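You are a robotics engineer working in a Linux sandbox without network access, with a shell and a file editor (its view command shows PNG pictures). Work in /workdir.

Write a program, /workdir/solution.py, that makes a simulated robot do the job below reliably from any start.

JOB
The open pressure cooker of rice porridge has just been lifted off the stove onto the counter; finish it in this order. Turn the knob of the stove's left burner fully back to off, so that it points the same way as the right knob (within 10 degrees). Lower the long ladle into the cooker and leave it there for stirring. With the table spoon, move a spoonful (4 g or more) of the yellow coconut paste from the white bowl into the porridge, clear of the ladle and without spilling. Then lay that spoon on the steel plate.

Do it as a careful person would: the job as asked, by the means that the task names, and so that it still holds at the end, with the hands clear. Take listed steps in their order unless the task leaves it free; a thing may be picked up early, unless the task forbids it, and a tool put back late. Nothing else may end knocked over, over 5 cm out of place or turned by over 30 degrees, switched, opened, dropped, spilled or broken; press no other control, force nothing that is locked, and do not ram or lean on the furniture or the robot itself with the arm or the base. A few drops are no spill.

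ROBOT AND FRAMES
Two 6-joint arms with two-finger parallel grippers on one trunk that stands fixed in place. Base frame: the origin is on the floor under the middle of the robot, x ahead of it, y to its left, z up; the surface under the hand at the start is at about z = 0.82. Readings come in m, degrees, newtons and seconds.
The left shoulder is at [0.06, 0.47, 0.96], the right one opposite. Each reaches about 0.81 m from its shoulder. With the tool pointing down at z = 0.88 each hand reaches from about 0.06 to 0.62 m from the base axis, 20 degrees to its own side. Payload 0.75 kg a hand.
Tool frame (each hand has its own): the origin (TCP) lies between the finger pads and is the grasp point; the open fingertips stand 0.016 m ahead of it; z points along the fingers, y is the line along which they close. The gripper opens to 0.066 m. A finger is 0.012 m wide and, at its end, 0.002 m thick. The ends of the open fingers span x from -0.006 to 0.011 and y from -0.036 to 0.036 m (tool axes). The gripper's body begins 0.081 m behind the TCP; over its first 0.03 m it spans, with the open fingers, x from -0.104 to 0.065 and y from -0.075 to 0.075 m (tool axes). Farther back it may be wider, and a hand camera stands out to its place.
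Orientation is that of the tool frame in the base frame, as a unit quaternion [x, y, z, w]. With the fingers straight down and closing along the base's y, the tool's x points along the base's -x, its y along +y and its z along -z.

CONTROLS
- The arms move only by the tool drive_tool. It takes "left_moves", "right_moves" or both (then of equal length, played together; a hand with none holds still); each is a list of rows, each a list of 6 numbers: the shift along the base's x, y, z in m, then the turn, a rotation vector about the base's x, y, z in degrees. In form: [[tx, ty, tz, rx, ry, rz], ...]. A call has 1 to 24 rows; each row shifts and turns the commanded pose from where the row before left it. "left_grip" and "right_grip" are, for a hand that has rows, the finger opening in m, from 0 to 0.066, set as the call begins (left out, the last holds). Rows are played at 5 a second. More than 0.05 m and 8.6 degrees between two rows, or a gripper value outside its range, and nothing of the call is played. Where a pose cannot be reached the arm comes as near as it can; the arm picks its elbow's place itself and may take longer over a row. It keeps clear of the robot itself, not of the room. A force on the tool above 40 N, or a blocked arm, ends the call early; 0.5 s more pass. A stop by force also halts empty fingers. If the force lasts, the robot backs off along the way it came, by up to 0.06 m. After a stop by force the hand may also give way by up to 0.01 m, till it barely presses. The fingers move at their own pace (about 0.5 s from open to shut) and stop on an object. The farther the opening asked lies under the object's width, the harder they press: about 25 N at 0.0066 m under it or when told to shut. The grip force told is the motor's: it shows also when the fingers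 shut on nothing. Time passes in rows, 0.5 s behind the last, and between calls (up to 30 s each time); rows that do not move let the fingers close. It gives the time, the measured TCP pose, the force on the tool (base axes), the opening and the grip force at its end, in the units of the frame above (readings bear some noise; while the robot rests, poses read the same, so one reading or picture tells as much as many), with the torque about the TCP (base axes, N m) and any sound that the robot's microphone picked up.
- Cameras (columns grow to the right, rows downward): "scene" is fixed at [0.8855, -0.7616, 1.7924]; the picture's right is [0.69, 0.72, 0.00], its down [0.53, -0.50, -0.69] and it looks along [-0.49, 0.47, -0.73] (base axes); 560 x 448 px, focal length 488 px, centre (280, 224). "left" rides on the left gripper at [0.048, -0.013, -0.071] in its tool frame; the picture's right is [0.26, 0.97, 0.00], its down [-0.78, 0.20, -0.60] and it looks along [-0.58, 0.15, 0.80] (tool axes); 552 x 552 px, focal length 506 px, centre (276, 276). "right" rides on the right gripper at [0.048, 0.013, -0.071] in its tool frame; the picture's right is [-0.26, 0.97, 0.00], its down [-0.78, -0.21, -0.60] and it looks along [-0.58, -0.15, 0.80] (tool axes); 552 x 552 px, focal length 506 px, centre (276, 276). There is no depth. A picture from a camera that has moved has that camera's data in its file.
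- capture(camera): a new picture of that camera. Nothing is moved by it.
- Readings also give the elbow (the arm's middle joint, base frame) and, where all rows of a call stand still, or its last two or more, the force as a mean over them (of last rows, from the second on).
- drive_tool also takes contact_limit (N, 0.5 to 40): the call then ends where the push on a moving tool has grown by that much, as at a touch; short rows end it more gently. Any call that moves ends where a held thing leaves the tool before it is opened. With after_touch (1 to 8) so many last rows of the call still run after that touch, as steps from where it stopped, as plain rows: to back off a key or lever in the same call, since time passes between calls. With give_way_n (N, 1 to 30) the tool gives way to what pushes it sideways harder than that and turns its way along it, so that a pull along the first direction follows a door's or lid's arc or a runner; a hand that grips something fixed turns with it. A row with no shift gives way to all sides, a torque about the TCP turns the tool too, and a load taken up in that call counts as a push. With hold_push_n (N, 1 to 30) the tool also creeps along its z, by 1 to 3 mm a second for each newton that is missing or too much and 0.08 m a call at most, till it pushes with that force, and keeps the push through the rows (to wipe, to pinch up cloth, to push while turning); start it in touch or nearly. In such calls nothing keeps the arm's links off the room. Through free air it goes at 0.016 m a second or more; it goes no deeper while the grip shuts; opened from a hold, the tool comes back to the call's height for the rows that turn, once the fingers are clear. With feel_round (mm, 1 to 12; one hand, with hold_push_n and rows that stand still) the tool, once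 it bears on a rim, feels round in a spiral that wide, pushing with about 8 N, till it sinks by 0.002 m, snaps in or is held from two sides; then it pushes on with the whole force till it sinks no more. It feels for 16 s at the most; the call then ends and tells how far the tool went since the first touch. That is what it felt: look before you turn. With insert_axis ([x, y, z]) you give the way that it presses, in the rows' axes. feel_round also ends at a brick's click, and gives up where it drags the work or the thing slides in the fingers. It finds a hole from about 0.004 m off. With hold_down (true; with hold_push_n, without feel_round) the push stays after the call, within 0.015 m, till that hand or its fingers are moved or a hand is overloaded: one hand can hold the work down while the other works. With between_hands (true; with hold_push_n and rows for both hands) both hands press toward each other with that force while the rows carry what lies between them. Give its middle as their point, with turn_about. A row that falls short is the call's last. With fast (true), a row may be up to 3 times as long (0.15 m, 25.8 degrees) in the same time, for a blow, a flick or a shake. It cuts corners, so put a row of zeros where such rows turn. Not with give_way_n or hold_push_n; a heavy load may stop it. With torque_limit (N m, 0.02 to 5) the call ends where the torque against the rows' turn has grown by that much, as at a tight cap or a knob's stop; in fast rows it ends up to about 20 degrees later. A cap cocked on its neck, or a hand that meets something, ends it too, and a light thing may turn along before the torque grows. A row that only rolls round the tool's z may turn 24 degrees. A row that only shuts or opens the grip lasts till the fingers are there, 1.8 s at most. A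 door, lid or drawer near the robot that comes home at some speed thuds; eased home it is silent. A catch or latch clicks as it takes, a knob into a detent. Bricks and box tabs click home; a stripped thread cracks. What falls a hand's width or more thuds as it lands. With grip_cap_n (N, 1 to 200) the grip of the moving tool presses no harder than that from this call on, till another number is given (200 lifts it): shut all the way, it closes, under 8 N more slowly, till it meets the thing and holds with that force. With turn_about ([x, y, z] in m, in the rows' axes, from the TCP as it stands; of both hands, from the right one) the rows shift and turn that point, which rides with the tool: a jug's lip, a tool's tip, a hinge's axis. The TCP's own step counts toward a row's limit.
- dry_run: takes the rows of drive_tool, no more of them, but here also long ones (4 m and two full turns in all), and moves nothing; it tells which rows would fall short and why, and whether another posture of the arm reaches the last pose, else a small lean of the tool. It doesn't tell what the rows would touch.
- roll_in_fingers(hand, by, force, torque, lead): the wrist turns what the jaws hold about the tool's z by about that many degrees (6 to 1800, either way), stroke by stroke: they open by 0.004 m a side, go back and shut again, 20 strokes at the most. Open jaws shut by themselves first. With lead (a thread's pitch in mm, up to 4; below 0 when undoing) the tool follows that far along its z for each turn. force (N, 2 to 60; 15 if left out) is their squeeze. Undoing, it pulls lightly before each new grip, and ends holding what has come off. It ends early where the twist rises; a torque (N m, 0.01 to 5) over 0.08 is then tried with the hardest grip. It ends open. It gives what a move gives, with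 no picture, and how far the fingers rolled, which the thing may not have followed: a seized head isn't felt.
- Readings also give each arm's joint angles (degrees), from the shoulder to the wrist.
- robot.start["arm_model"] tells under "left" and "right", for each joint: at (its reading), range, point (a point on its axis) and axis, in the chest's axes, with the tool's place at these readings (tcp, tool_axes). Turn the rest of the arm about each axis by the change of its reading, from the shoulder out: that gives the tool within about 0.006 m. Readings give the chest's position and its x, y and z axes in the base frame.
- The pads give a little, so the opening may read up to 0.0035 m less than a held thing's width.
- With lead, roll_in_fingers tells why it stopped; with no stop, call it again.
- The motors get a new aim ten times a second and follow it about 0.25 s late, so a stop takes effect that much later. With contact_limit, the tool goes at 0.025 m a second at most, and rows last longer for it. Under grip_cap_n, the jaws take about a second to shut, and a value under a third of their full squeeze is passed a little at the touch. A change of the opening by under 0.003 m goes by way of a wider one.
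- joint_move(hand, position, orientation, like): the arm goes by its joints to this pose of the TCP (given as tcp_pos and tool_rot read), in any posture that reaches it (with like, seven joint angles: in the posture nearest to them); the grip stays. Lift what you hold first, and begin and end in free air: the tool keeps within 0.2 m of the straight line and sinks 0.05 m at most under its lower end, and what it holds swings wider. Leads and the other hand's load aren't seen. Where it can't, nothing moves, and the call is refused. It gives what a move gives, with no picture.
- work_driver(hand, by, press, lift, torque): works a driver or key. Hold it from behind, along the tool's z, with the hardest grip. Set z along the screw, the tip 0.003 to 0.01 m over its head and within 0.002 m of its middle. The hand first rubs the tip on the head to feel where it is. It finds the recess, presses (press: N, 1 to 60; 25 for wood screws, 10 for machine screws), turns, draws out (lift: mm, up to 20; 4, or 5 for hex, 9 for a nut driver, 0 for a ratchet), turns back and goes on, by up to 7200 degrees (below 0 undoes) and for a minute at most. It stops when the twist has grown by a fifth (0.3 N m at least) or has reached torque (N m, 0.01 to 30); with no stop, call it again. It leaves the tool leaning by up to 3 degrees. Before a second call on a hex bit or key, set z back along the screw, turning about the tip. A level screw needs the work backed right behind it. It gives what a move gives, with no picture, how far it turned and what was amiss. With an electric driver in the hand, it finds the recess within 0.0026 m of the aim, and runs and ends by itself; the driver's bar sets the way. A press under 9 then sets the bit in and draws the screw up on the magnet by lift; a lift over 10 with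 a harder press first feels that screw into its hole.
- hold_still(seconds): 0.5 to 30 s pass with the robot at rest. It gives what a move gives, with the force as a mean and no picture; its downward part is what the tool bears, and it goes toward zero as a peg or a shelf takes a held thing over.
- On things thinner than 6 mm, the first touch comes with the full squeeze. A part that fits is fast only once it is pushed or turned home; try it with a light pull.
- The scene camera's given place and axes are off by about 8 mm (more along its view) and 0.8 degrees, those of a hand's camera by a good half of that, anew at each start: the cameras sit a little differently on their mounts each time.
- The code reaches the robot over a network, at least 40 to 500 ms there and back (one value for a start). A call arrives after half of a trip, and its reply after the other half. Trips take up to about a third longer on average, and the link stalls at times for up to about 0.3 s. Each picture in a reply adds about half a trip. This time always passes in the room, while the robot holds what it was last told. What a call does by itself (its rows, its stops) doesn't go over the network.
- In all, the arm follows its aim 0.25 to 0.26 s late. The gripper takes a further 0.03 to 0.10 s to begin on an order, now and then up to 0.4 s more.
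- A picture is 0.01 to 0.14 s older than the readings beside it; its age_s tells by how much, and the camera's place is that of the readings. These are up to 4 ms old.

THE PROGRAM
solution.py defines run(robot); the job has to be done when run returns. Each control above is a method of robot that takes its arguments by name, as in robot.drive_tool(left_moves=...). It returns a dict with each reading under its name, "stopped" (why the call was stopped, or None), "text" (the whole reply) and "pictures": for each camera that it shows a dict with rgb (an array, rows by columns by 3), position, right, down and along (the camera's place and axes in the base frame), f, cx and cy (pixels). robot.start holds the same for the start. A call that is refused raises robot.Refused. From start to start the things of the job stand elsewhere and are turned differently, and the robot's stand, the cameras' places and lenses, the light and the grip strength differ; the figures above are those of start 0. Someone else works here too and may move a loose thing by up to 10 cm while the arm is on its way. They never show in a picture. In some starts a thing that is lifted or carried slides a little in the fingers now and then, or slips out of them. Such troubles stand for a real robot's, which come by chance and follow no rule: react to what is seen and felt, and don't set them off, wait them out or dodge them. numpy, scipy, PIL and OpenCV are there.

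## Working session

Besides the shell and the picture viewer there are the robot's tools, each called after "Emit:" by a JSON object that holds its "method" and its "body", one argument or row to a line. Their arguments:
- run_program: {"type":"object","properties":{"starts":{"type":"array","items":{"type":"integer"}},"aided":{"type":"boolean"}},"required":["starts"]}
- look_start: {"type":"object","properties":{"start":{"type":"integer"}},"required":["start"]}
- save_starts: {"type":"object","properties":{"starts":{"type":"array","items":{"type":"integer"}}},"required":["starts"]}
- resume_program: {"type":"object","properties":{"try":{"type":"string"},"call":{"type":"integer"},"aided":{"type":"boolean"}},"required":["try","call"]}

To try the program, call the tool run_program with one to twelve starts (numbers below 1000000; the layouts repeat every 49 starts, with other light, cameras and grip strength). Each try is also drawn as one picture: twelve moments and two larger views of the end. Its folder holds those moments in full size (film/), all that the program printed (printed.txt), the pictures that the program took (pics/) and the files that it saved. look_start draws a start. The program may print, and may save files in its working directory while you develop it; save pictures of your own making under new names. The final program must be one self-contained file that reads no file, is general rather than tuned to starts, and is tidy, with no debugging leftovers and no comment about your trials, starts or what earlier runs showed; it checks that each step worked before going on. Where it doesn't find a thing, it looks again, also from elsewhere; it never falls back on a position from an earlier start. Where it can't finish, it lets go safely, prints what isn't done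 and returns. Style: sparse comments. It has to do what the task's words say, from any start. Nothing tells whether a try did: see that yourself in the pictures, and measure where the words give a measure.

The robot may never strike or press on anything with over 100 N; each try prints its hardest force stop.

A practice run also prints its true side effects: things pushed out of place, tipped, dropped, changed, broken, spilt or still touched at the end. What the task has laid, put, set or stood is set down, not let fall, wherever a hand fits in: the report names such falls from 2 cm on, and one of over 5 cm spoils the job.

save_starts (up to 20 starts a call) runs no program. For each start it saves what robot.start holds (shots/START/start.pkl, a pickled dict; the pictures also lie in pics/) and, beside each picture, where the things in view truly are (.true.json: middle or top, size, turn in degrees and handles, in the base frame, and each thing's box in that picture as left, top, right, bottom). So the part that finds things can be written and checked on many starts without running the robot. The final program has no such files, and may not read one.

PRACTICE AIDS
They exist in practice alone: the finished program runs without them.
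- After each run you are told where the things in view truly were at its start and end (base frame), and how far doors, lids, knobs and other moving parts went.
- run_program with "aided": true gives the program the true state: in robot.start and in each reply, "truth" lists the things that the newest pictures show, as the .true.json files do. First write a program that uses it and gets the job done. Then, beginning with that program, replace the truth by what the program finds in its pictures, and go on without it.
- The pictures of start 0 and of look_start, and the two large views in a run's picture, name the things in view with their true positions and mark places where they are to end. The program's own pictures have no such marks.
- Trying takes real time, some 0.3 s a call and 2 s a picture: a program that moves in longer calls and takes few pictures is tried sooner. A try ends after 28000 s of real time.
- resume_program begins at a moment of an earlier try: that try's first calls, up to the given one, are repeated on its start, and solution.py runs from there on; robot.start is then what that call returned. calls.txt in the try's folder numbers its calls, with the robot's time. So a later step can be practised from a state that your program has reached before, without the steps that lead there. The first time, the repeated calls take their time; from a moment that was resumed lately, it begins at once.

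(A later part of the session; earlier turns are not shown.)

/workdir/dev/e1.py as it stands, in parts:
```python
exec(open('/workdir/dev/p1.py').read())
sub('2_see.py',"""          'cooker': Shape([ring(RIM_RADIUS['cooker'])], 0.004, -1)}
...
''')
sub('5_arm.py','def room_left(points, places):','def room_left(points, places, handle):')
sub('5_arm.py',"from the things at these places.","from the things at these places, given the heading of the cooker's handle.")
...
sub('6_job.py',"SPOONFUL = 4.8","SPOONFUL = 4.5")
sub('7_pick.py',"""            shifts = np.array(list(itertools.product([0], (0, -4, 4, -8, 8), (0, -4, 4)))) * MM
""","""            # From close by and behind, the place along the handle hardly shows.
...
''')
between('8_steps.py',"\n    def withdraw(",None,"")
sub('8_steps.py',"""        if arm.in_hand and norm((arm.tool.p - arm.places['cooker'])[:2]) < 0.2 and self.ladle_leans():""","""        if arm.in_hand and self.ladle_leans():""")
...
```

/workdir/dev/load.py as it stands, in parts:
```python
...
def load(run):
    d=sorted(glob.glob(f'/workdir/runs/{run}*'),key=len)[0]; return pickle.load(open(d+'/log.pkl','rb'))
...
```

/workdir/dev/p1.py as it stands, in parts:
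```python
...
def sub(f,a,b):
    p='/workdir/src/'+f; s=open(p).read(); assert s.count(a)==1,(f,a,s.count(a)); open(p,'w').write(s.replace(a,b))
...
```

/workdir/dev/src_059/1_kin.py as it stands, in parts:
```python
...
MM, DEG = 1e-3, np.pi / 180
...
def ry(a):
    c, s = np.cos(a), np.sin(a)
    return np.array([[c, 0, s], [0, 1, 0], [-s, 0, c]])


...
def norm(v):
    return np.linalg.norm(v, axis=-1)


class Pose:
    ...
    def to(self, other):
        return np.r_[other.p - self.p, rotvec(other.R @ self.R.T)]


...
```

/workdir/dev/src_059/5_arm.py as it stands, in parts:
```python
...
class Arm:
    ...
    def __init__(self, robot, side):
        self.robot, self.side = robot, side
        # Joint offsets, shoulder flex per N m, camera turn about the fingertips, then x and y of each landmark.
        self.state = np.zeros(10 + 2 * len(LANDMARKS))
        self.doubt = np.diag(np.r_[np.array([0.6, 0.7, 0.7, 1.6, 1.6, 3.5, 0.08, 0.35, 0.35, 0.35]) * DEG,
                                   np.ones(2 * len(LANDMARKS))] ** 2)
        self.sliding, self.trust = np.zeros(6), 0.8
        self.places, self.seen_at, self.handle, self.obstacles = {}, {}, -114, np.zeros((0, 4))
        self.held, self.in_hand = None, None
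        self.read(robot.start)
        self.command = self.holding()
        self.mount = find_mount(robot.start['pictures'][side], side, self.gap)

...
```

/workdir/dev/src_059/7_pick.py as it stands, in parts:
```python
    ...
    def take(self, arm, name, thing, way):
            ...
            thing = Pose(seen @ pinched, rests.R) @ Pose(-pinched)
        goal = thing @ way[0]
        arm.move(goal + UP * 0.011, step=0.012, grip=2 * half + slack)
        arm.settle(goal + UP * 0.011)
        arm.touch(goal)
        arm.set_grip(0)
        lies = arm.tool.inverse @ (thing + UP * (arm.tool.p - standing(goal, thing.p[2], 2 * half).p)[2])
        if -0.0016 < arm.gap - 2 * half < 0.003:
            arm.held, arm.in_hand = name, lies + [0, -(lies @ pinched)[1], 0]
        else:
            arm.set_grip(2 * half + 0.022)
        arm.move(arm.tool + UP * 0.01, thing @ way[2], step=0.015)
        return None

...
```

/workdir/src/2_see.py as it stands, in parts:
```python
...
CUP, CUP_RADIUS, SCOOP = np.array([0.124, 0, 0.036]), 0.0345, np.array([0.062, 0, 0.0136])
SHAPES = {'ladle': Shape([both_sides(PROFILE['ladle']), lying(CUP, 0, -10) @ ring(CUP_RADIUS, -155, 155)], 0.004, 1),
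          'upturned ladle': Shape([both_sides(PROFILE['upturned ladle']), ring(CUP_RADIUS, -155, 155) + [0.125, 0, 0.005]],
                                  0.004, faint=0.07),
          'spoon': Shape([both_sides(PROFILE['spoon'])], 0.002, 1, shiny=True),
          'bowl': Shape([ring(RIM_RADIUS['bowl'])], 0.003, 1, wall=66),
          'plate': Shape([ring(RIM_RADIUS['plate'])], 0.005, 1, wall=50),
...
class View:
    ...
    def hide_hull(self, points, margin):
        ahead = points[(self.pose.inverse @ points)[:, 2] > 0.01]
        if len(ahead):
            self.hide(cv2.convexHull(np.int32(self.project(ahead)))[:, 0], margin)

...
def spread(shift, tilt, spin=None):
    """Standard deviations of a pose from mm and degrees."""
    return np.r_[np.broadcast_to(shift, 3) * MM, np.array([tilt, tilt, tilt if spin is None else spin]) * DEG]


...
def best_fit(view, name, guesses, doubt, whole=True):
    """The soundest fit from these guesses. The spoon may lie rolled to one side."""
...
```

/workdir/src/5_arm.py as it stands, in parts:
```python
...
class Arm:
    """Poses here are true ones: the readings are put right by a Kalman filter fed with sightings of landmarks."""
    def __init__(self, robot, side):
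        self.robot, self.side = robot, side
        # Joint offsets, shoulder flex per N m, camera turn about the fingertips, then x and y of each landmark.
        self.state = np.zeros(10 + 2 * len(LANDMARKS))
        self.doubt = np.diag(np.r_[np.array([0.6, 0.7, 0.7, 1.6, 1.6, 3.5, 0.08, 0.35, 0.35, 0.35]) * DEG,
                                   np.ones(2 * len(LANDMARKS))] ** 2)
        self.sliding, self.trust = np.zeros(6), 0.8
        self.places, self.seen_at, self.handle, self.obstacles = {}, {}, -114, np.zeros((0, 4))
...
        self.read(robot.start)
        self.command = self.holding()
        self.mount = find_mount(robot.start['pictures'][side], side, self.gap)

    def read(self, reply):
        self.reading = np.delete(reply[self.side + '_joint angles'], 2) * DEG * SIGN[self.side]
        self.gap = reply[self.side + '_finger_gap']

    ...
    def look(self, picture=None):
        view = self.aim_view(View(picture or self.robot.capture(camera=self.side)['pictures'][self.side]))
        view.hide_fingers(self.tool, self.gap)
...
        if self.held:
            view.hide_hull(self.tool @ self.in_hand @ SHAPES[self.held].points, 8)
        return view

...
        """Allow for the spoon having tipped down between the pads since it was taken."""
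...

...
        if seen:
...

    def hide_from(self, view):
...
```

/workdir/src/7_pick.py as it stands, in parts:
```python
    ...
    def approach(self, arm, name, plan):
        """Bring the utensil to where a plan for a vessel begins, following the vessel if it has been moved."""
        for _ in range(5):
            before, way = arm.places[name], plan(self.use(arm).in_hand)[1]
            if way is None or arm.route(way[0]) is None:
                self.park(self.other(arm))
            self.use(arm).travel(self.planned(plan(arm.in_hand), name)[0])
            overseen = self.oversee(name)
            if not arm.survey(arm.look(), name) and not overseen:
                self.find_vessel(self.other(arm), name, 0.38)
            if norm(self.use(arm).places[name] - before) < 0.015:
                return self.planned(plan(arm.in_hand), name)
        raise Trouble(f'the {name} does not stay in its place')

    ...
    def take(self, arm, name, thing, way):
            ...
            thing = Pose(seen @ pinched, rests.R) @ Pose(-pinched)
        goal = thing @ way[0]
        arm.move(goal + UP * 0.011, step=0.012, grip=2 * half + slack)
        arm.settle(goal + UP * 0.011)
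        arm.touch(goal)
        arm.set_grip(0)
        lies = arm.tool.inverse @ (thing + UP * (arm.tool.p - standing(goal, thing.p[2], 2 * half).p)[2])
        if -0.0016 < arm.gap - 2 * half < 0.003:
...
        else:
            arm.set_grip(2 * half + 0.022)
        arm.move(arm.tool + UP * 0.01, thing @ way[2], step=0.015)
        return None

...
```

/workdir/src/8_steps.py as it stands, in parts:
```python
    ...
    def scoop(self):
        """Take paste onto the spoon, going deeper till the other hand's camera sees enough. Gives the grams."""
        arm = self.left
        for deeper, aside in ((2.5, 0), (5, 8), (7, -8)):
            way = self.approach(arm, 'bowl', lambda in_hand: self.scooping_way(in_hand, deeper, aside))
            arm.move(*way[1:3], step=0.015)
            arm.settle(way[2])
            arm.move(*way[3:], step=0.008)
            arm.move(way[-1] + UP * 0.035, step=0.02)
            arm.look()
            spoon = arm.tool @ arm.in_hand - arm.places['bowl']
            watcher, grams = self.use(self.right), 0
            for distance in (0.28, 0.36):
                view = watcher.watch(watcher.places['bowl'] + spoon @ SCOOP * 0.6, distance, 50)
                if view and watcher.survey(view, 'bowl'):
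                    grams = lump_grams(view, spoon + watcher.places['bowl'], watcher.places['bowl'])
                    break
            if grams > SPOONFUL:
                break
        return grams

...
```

View /workdir/dev/m0.png

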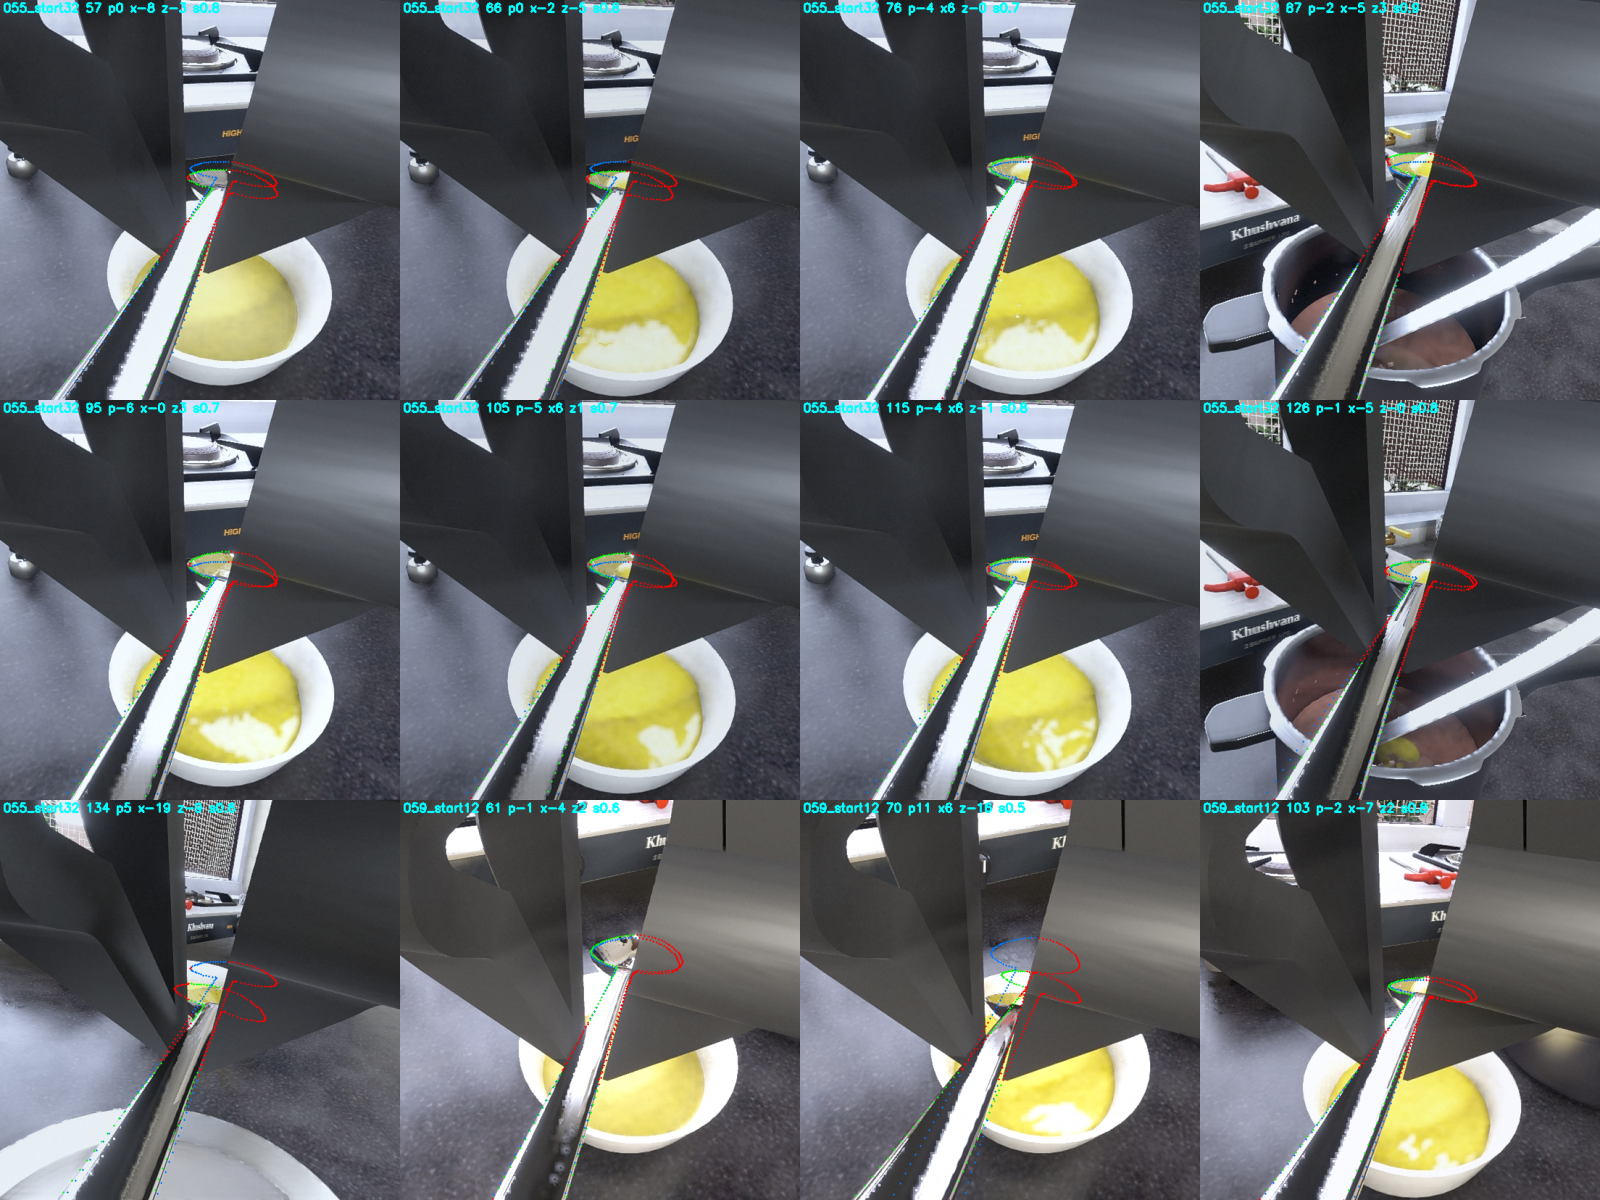

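```bash
cd /workdir/dev; cat > e2.py <<'EOF'
exec(open('/workdir/dev/p1.py').read())
sub('5_arm.py',"""        if self.held:
            view.hide_hull(self.tool @ self.in_hand @ SHAPES[self.held].points, 8)
        return view
""","""        if self.held == 'spoon':
            self.follow_spoon(view)
        if self.held:
            view.hide_hull(self.tool @ self.in_hand @ SHAPES[self.held].points, 8)
        return view

    def follow_spoon(self, view):
        \"\"\"Allow for the spoon having tipped down between the pads since it was taken.\"\"\"
        def tipped(angle):
            return Pose(R=ry(angle * DEG)) @ self.as_taken

        guesses = [self.tool @ tipped(angle) @ Pose([slid, 0, 0]) for angle in range(-4, 29, 4) for slid in (0, -0.01)]
        seen = best_fit(view, 'spoon', guesses, np.diag(spread(2.5, 2) ** 2), whole=False)
        if seen:
            drop = (SCOOP - (self.tool @ self.as_taken).inverse @ seen @ SCOOP)[2] / MM
            self.in_hand = tipped((drop + 2) / 1.35 if drop > 7 else 0)
""")
sub('5_arm.py',"self.held, self.in_hand = None, None","self.held = self.in_hand = self.as_taken = None")
sub('7_pick.py',"""            arm.held, arm.in_hand = name, lies + [0, -(lies @ pinched)[1], 0]
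""","""            arm.held = name
            arm.in_hand = arm.as_taken = lies + [0, -(lies @ pinched)[1], 0]
""")
sub('8_steps.py',"""            spoon = arm.tool @ arm.in_hand - arm.places['bowl']
""","""            arm.look()
            spoon = arm.tool @ arm.in_hand - arm.places['bowl']
""")
EOF
python3 e2.py; cat > t61.py <<'EOF'
exec(open('/workdir/dev/load.py').read())
def arm_of(d):
    s=d['snap']['left']; a=Arm.__new__(Arm); vars(a).update({k:(Pose(v[1],v[2]) if isinstance(v,tuple) else v) for k,v in s.items()}); a.reading,a.gap=d['reading'],d['gap']; return a
for d in pickle.load(open('held.pkl','rb')):
    a=arm_of(d); a.as_taken=a.in_hand; a.look(d['pic']); t=norm(a.as_taken.to(a.in_hand)[3:])/DEG
    if t>1 or d['tilt']-d['want']>6: print(f"{d['run'][4:]}#{d['i']} true {d['tilt']-d['want']:.0f} used {t:.0f}",end=' | ')
EOF
python3 t61.py; python3 t18.py 17 0 | cut -c1-150; ./mk.sh x6
```

```text
start23#77 true 7 used 8 | start29#81 true 1 used 8 | start31#83 true 5 used 7 | start31#102 true 5 used 11 | start32#134 true 5 used 8 | start33#94 true 8 used 0 | start18#64 true 5 used 8 | start10#81 true 7 used 0 | start12#70 true 16 used 0 | start12#122 true 6 used 0 | start14#91 true 7 used 0 | start9#66 true 6 used 7 | start9#74 true 11 used 0 | 17 ok 115 ['out [-28.  28.]', 'out [-28.  28.]', 'rel ladle', 'rel spoon'] 3.1
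0 ok 133 ['rel ladle', 'out [ 9. 29.]', 'rel spoon', 'rel spoon'] 2.3
```

Emit:
{"method": "run_program", "body": {
  "starts": [17,12,0,1,2,3,4],
  "aided": true
}}

```text
start 17: the program ran to its end; ended at 173 s after 95 calls; force stops 0; side effects: none; picture: runs/060_start17/film.png
truly, at the start (base frame, m): left burner knob middle [0.666, -0.03, 0.873], turned to 90.0 degrees (shut 0.0, open 180.0); ladle middle [0.298, -0.447, 0.825], turned -89.0 degrees; pressure cooker middle [0.432, -0.227, 0.89], turned 0.0 degrees; spoon middle [0.312, 0.061, 0.829], turned 22.0 degrees; white bowl of coconut paste middle [0.496, 0.071, 0.85], turned -10.0 degrees; steel plate top [0.378, 0.302, 0.821], turned -11.0 degrees; steel plate middle [0.378, 0.302, 0.83], turned -11.0 degrees
truly, at the end (base frame, m): left burner knob middle [0.666, -0.03, 0.873], turned to -0.0 degrees (shut 0.0, open 180.0); ladle middle [0.403, -0.211, 0.927], turned -131.0 degrees; pressure cooker middle [0.432, -0.227, 0.89], turned 0.0 degrees; spoon middle [0.38, 0.303, 0.835], turned -70.0 degrees; white bowl of coconut paste middle [0.501, 0.067, 0.85], turned -13.0 degrees; steel plate top [0.378, 0.302, 0.821], turned -11.0 degrees; steel plate middle [0.378, 0.302, 0.83], turned -11.0 degrees; steel bowl middle [0.585, 0.46, 0.845], turned -90.0 degrees; right burner knob middle [0.666, -0.341, 0.873], turned to 0.0 degrees (shut 0.0, open 180.0)
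truly, parts that move: left burner knob turns from 0 (shut) to 180 (open) degrees: 90 at the start, -0 to 90 on the way, -0 at the end; lighter button slides from 0 (shut) to 14 (open) mm: -0 at the start, -0 to -0 on the way, -0 at the end; right burner knob turns from 0 (shut) to 180 (open) degrees: 0 at the start, 0 to 0 on the way, 0 at the end; right pot cupboard door turns from 0 (shut) to 108 (open) degrees: 0 at the start, 0 to 0 on the way, 0 at the end
 hold spoon #53 [-2  9  0  0 78]
 g 4.3 #62
 MOVED white bowl of coconut paste #68 [ 5. -4.  0.]
 g 6.9 #73
 tip r 57 off ladle 55 z 38
 fl 592 #83
 fl 442 #93
[10, 35, 83, 93]

start 12: the program ran to its end; ended at 131 s after 83 calls; force stops 0; side effects: none; picture: runs/060_start12/film.png
truly, at the start (base frame, m): left burner knob middle [0.666, 0.02, 0.873], turned to 90.0 degrees (shut 0.0, open 180.0); ladle middle [0.253, -0.446, 0.825], turned -86.0 degrees; pressure cooker middle [0.432, -0.177, 0.89], turned 0.0 degrees; spoon middle [0.262, 0.055, 0.829], turned -97.0 degrees; white bowl of coconut paste middle [0.428, 0.104, 0.85], turned -78.0 degrees; steel plate top [0.336, 0.347, 0.821], turned -128.0 degrees; steel plate middle [0.336, 0.347, 0.83], turned -128.0 degrees
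truly, at the end (base frame, m): left burner knob middle [0.666, 0.02, 0.873], turned to -0.0 degrees (shut 0.0, open 180.0); ladle middle [0.407, -0.164, 0.927], turned -129.0 degrees; pressure cooker middle [0.432, -0.177, 0.89], turned 0.0 degrees; spoon middle [0.332, 0.346, 0.835], turned -70.0 degrees; white bowl of coconut paste middle [0.43, 0.101, 0.85], turned -78.0 degrees; steel plate top [0.336, 0.347, 0.821], turned -128.0 degrees; steel plate middle [0.336, 0.347, 0.83], turned -128.0 degrees; steel bowl middle [0.585, 0.51, 0.845], turned -90.0 degrees
truly, parts that move: left burner knob turns from 0 (shut) to 180 (open) degrees: 90 at the start, -0 to 90 on the way, -0 at the end; lighter button slides from 0 (shut) to 14 (open) mm: -0 at the start, -0 to -0 on the way, -0 at the end; right burner knob turns from 0 (shut) to 180 (open) degrees: 0 at the start, 0 to 0 on the way, 0 at the end
 g 10.5 #61
 tip r 59 off ladle 59 z 39
 fl 569 #71
 fl 897 #81
[8, 33, 71, 81]

start 0: the program ran to its end; ended at 188 s after 126 calls; force stops 1, the hardest at 40 N; side effects: none; picture: runs/060_start0/film.png
truly, at the start (base frame, m): left burner knob middle [0.666, -0.03, 0.873], turned to 90.0 degrees (shut 0.0, open 180.0); ladle middle [0.322, -0.579, 0.825], turned -87.0 degrees; pressure cooker middle [0.506, -0.277, 0.89], turned 6.0 degrees; spoon middle [0.281, 0.014, 0.829], turned -72.0 degrees; white bowl of coconut paste middle [0.492, 0.043, 0.85], turned 138.0 degrees; steel plate top [0.358, 0.412, 0.821], turned 6.0 degrees; steel plate middle [0.358, 0.412, 0.83], turned 6.0 degrees; steel bowl middle [0.585, 0.46, 0.845], turned -90.0 degrees; steel bowl middle [0.58, 0.605, 0.845], turned -90.0 degrees
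truly, at the end (base frame, m): left burner knob middle [0.666, -0.03, 0.873], turned to -0.0 degrees (shut 0.0, open 180.0); ladle middle [0.46, -0.247, 0.926], turned -134.0 degrees; pressure cooker middle [0.506, -0.277, 0.89], turned 6.0 degrees; spoon middle [0.359, 0.418, 0.839], turned -70.0 degrees; white bowl of coconut paste middle [0.493, 0.042, 0.85], turned 138.0 degrees; steel plate top [0.358, 0.412, 0.821], turned 6.0 degrees; steel plate middle [0.358, 0.412, 0.83], turned 6.0 degrees; steel bowl middle [0.585, 0.46, 0.845], turned -90.0 degrees; right burner knob middle [0.666, -0.341, 0.873], turned to 0.0 degrees (shut 0.0, open 180.0)
truly, parts that move: left burner knob turns from 0 (shut) to 180 (open) degrees: 90 at the start, -0 to 90 on the way, -0 at the end; lighter button slides from 0 (shut) to 14 (open) mm: -0 at the start, -0 to -0 on the way, -0 at the end; right burner knob turns from 0 (shut) to 180 (open) degrees: 0 at the start, 0 to 0 on the way, 0 at the end; right pot cupboard door turns from 0 (shut) to 108 (open) degrees: 0 at the start, 0 to 0 on the way, 0 at the end
 hold ladle #28 [  0  11   1   0 229]
 hold ladle #32 [-11  10   3   1 229]
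 leans True #38 35 vs 46.0 36
Trying again: the spoon has slipped from the fingers.
 !! #74 ['stopped in row 5 (left hand): the held thing left the tool']
Trying again: the spoon has slipped from the fingers.
 g 6.9 #104
 tip r 59 off ladle 43 z 37
 fl 237 #114
 fl 420 #124
[12, 38, 114, 124]

start 1: the program ran to its end; ended at 197 s after 92 calls; force stops 0; side effects: none; picture: runs/060_start1/film.png
truly, at the start (base frame, m): left burner knob middle [0.666, 0.02, 0.873], turned to 90.0 degrees (shut 0.0, open 180.0); ladle middle [0.301, -0.163, 0.825], turned 88.0 degrees; pressure cooker middle [0.476, -0.243, 0.89], turned 5.0 degrees; spoon middle [0.292, 0.101, 0.829], turned 155.0 degrees; white bowl of coconut paste middle [0.488, 0.166, 0.85], turned 96.0 degrees; steel plate top [0.386, 0.447, 0.821], turned -92.0 degrees
truly, at the end (base frame, m): left burner knob middle [0.666, 0.02, 0.873], turned to -0.0 degrees (shut 0.0, open 180.0); ladle middle [0.443, -0.232, 0.929], turned -130.0 degrees; pressure cooker middle [0.476, -0.243, 0.89], turned 5.0 degrees; spoon middle [0.385, 0.448, 0.837], turned -69.0 degrees; white bowl of coconut paste middle [0.491, 0.164, 0.85], turned 96.0 degrees; steel plate top [0.386, 0.447, 0.821], turned -92.0 degrees; steel plate middle [0.386, 0.447, 0.83], turned -92.0 degrees; steel bowl middle [0.585, 0.51, 0.845], turned -90.0 degrees
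truly, parts that move: left burner knob turns from 0 (shut) to 180 (open) degrees: 90 at the start, -0 to 90 on the way, -0 at the end; lighter button slides from 0 (shut) to 14 (open) mm: -0 at the start, -0 to -0 on the way, -0 at the end; right burner knob turns from 0 (shut) to 180 (open) degrees: 0 at the start, 0 to 0 on the way, 0 at the end
 ladle #19 None
 leans True #43 42 vs 50.0 37
 hold spoon #60 [ -4 -16   2   1  75]
 g 11.9 #70
 tip r 55 off ladle 57 z 31
 fl 626 #80
 fl 416 #90
[8, 43, 80, 90]

start 2: the program ran to its end; ended at 162 s after 85 calls; force stops 0; side effects: none; picture: runs/060_start2/film.png
truly, at the start (base frame, m): left burner knob middle [0.666, 0.02, 0.873], turned to 90.0 degrees (shut 0.0, open 180.0); ladle middle [0.298, -0.397, 0.825], turned -89.0 degrees; pressure cooker middle [0.432, -0.177, 0.89], turned 0.0 degrees; spoon middle [0.305, 0.096, 0.829], turned -168.0 degrees; white bowl of coconut paste middle [0.49, 0.099, 0.85], turned -85.0 degrees; steel plate top [0.336, 0.323, 0.821], turned 160.0 degrees; steel plate middle [0.336, 0.323, 0.83], turned 160.0 degrees
truly, at the end (base frame, m): left burner knob middle [0.666, 0.02, 0.873], turned to -0.0 degrees (shut 0.0, open 180.0); ladle middle [0.406, -0.169, 0.929], turned -125.0 degrees; pressure cooker middle [0.432, -0.177, 0.89], turned 0.0 degrees; spoon middle [0.337, 0.322, 0.837], turned -70.0 degrees; white bowl of coconut paste middle [0.493, 0.096, 0.85], turned -84.0 degrees; steel plate top [0.336, 0.323, 0.821], turned 160.0 degrees; steel plate middle [0.336, 0.323, 0.83], turned 160.0 degrees; steel bowl middle [0.585, 0.51, 0.845], turned -90.0 degrees
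truly, parts that move: left burner knob turns from 0 (shut) to 180 (open) degrees: 90 at the start, -0 to 90 on the way, -0 at the end; lighter button slides from 0 (shut) to 14 (open) mm: -0 at the start, -0 to -0 on the way, -0 at the end; right burner knob turns from 0 (shut) to 180 (open) degrees: 0 at the start, 0 to 0 on the way, 0 at the end
 leans True #33 47 vs 55.0 38
 g 13.4 #63
 tip r 57 off ladle 57 z 37
 fl 618 #73
 fl 642 #83
[8, 33, 73, 83]

start 3: the program ran to its end; ended at 246 s after 146 calls; force stops 1, the hardest at 40 N; side effects: none; picture: runs/060_start3/film.png
truly, at the start (base frame, m): left burner knob middle [0.666, 0.02, 0.873], turned to 90.0 degrees (shut 0.0, open 180.0); ladle middle [0.298, -0.397, 0.825], turned -89.0 degrees; pressure cooker middle [0.432, -0.177, 0.89], turned 0.0 degrees; spoon middle [0.262, 0.089, 0.829], turned 106.0 degrees; white bowl of coconut paste middle [0.494, 0.11, 0.85], turned 173.0 degrees; steel plate top [0.358, 0.332, 0.821], turned 94.0 degrees; steel plate middle [0.358, 0.332, 0.83], turned 94.0 degrees
truly, at the end (base frame, m): left burner knob middle [0.666, 0.019, 0.873], turned to -0.0 degrees (shut 0.0, open 180.0); ladle middle [0.402, -0.162, 0.928], turned -132.0 degrees; pressure cooker middle [0.432, -0.177, 0.89], turned 0.0 degrees; spoon middle [0.358, 0.34, 0.839], turned -69.0 degrees; white bowl of coconut paste middle [0.495, 0.109, 0.85], turned 173.0 degrees; steel plate top [0.358, 0.332, 0.821], turned 94.0 degrees; steel plate middle [0.358, 0.332, 0.83], turned 94.0 degrees; steel bowl middle [0.585, 0.51, 0.845], turned -90.0 degrees; right burner knob middle [0.666, -0.292, 0.873], turned to 0.0 degrees (shut 0.0, open 180.0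)
truly, parts that move: left burner knob turns from 0 (shut) to 180 (open) degrees: 90 at the start, -0 to 90 on the way, -0 at the end; lighter button slides from 0 (shut) to 14 (open) mm: -0 at the start, -0 to -0 on the way, -0 at the end; right burner knob turns from 0 (shut) to 180 (open) degrees: 0 at the start, 0 to 0 on the way, 0 at the end
 hold ladle #28 [  1  -9  -4   7 241]
 hold ladle #32 [  4  -8  -5  -1 246]
 leans True #37 37 vs 48.0 37
 hold spoon #55 [ -1  -3 -16  23  90]
 !! #56 ['stopped in row 2 (left hand): the held thing left the tool']
Trying again: the spoon has slipped from the fingers.
 hold spoon #77 [ 4 -3  1  4 73]
 !! #78 ['stopped in row 12 (left hand): the held thing left the too']
Trying again: the spoon has slipped from the fingers.
 hold spoon #100 [-5  2 -6  0 80]
 hold spoon #121 [-3  5  2 -2 78]
 g 9.2 #124
 tip r 60 off ladle 59 z 37
 fl 381 #134
 unseen plate #136
 hold spoon #138 [-12   3  -4   9  71]
 fl 530 #144
[12, 37, 134, 144]

start 4: the program ran to its end; ended at 131 s after 84 calls; force stops 0; side effects: none; picture: runs/060_start4/film.png
truly, at the start (base frame, m): left burner knob middle [0.666, 0.02, 0.873], turned to 90.0 degrees (shut 0.0, open 180.0); ladle middle [0.298, -0.397, 0.825], turned -89.0 degrees; pressure cooker middle [0.507, -0.201, 0.89], turned 7.0 degrees; spoon middle [0.31, 0.113, 0.829], turned -125.0 degrees; white bowl of coconut paste middle [0.469, 0.092, 0.85], turned 5.0 degrees; steel plate top [0.352, 0.372, 0.821], turned 156.0 degrees; steel plate middle [0.352, 0.372, 0.83], turned 156.0 degrees
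truly, at the end (base frame, m): left burner knob middle [0.666, 0.02, 0.873], turned to -0.0 degrees (shut 0.0, open 180.0); ladle middle [0.473, -0.188, 0.927], turned -131.0 degrees; pressure cooker middle [0.507, -0.201, 0.89], turned 7.0 degrees; spoon middle [0.352, 0.373, 0.837], turned -70.0 degrees; white bowl of coconut paste middle [0.47, 0.091, 0.85], turned 5.0 degrees; steel plate top [0.352, 0.372, 0.821], turned 156.0 degrees; steel plate middle [0.352, 0.372, 0.83], turned 156.0 degrees; steel bowl middle [0.585, 0.51, 0.845], turned -90.0 degrees
truly, parts that move: left burner knob turns from 0 (shut) to 180 (open) degrees: 90 at the start, -0 to 90 on the way, -0 at the end; lighter button slides from 0 (shut) to 14 (open) mm: -0 at the start, -0 to -0 on the way, -0 at the end; right burner knob turns from 0 (shut) to 180 (open) degrees: 0 at the start, 0 to 0 on the way, 0 at the end
 leans True #35 40 vs 49.0 37
 g 5.1 #62
 tip r 58 off ladle 61 z 39
 fl 599 #72
 fl 324 #82
[8, 35, 72, 82]
```

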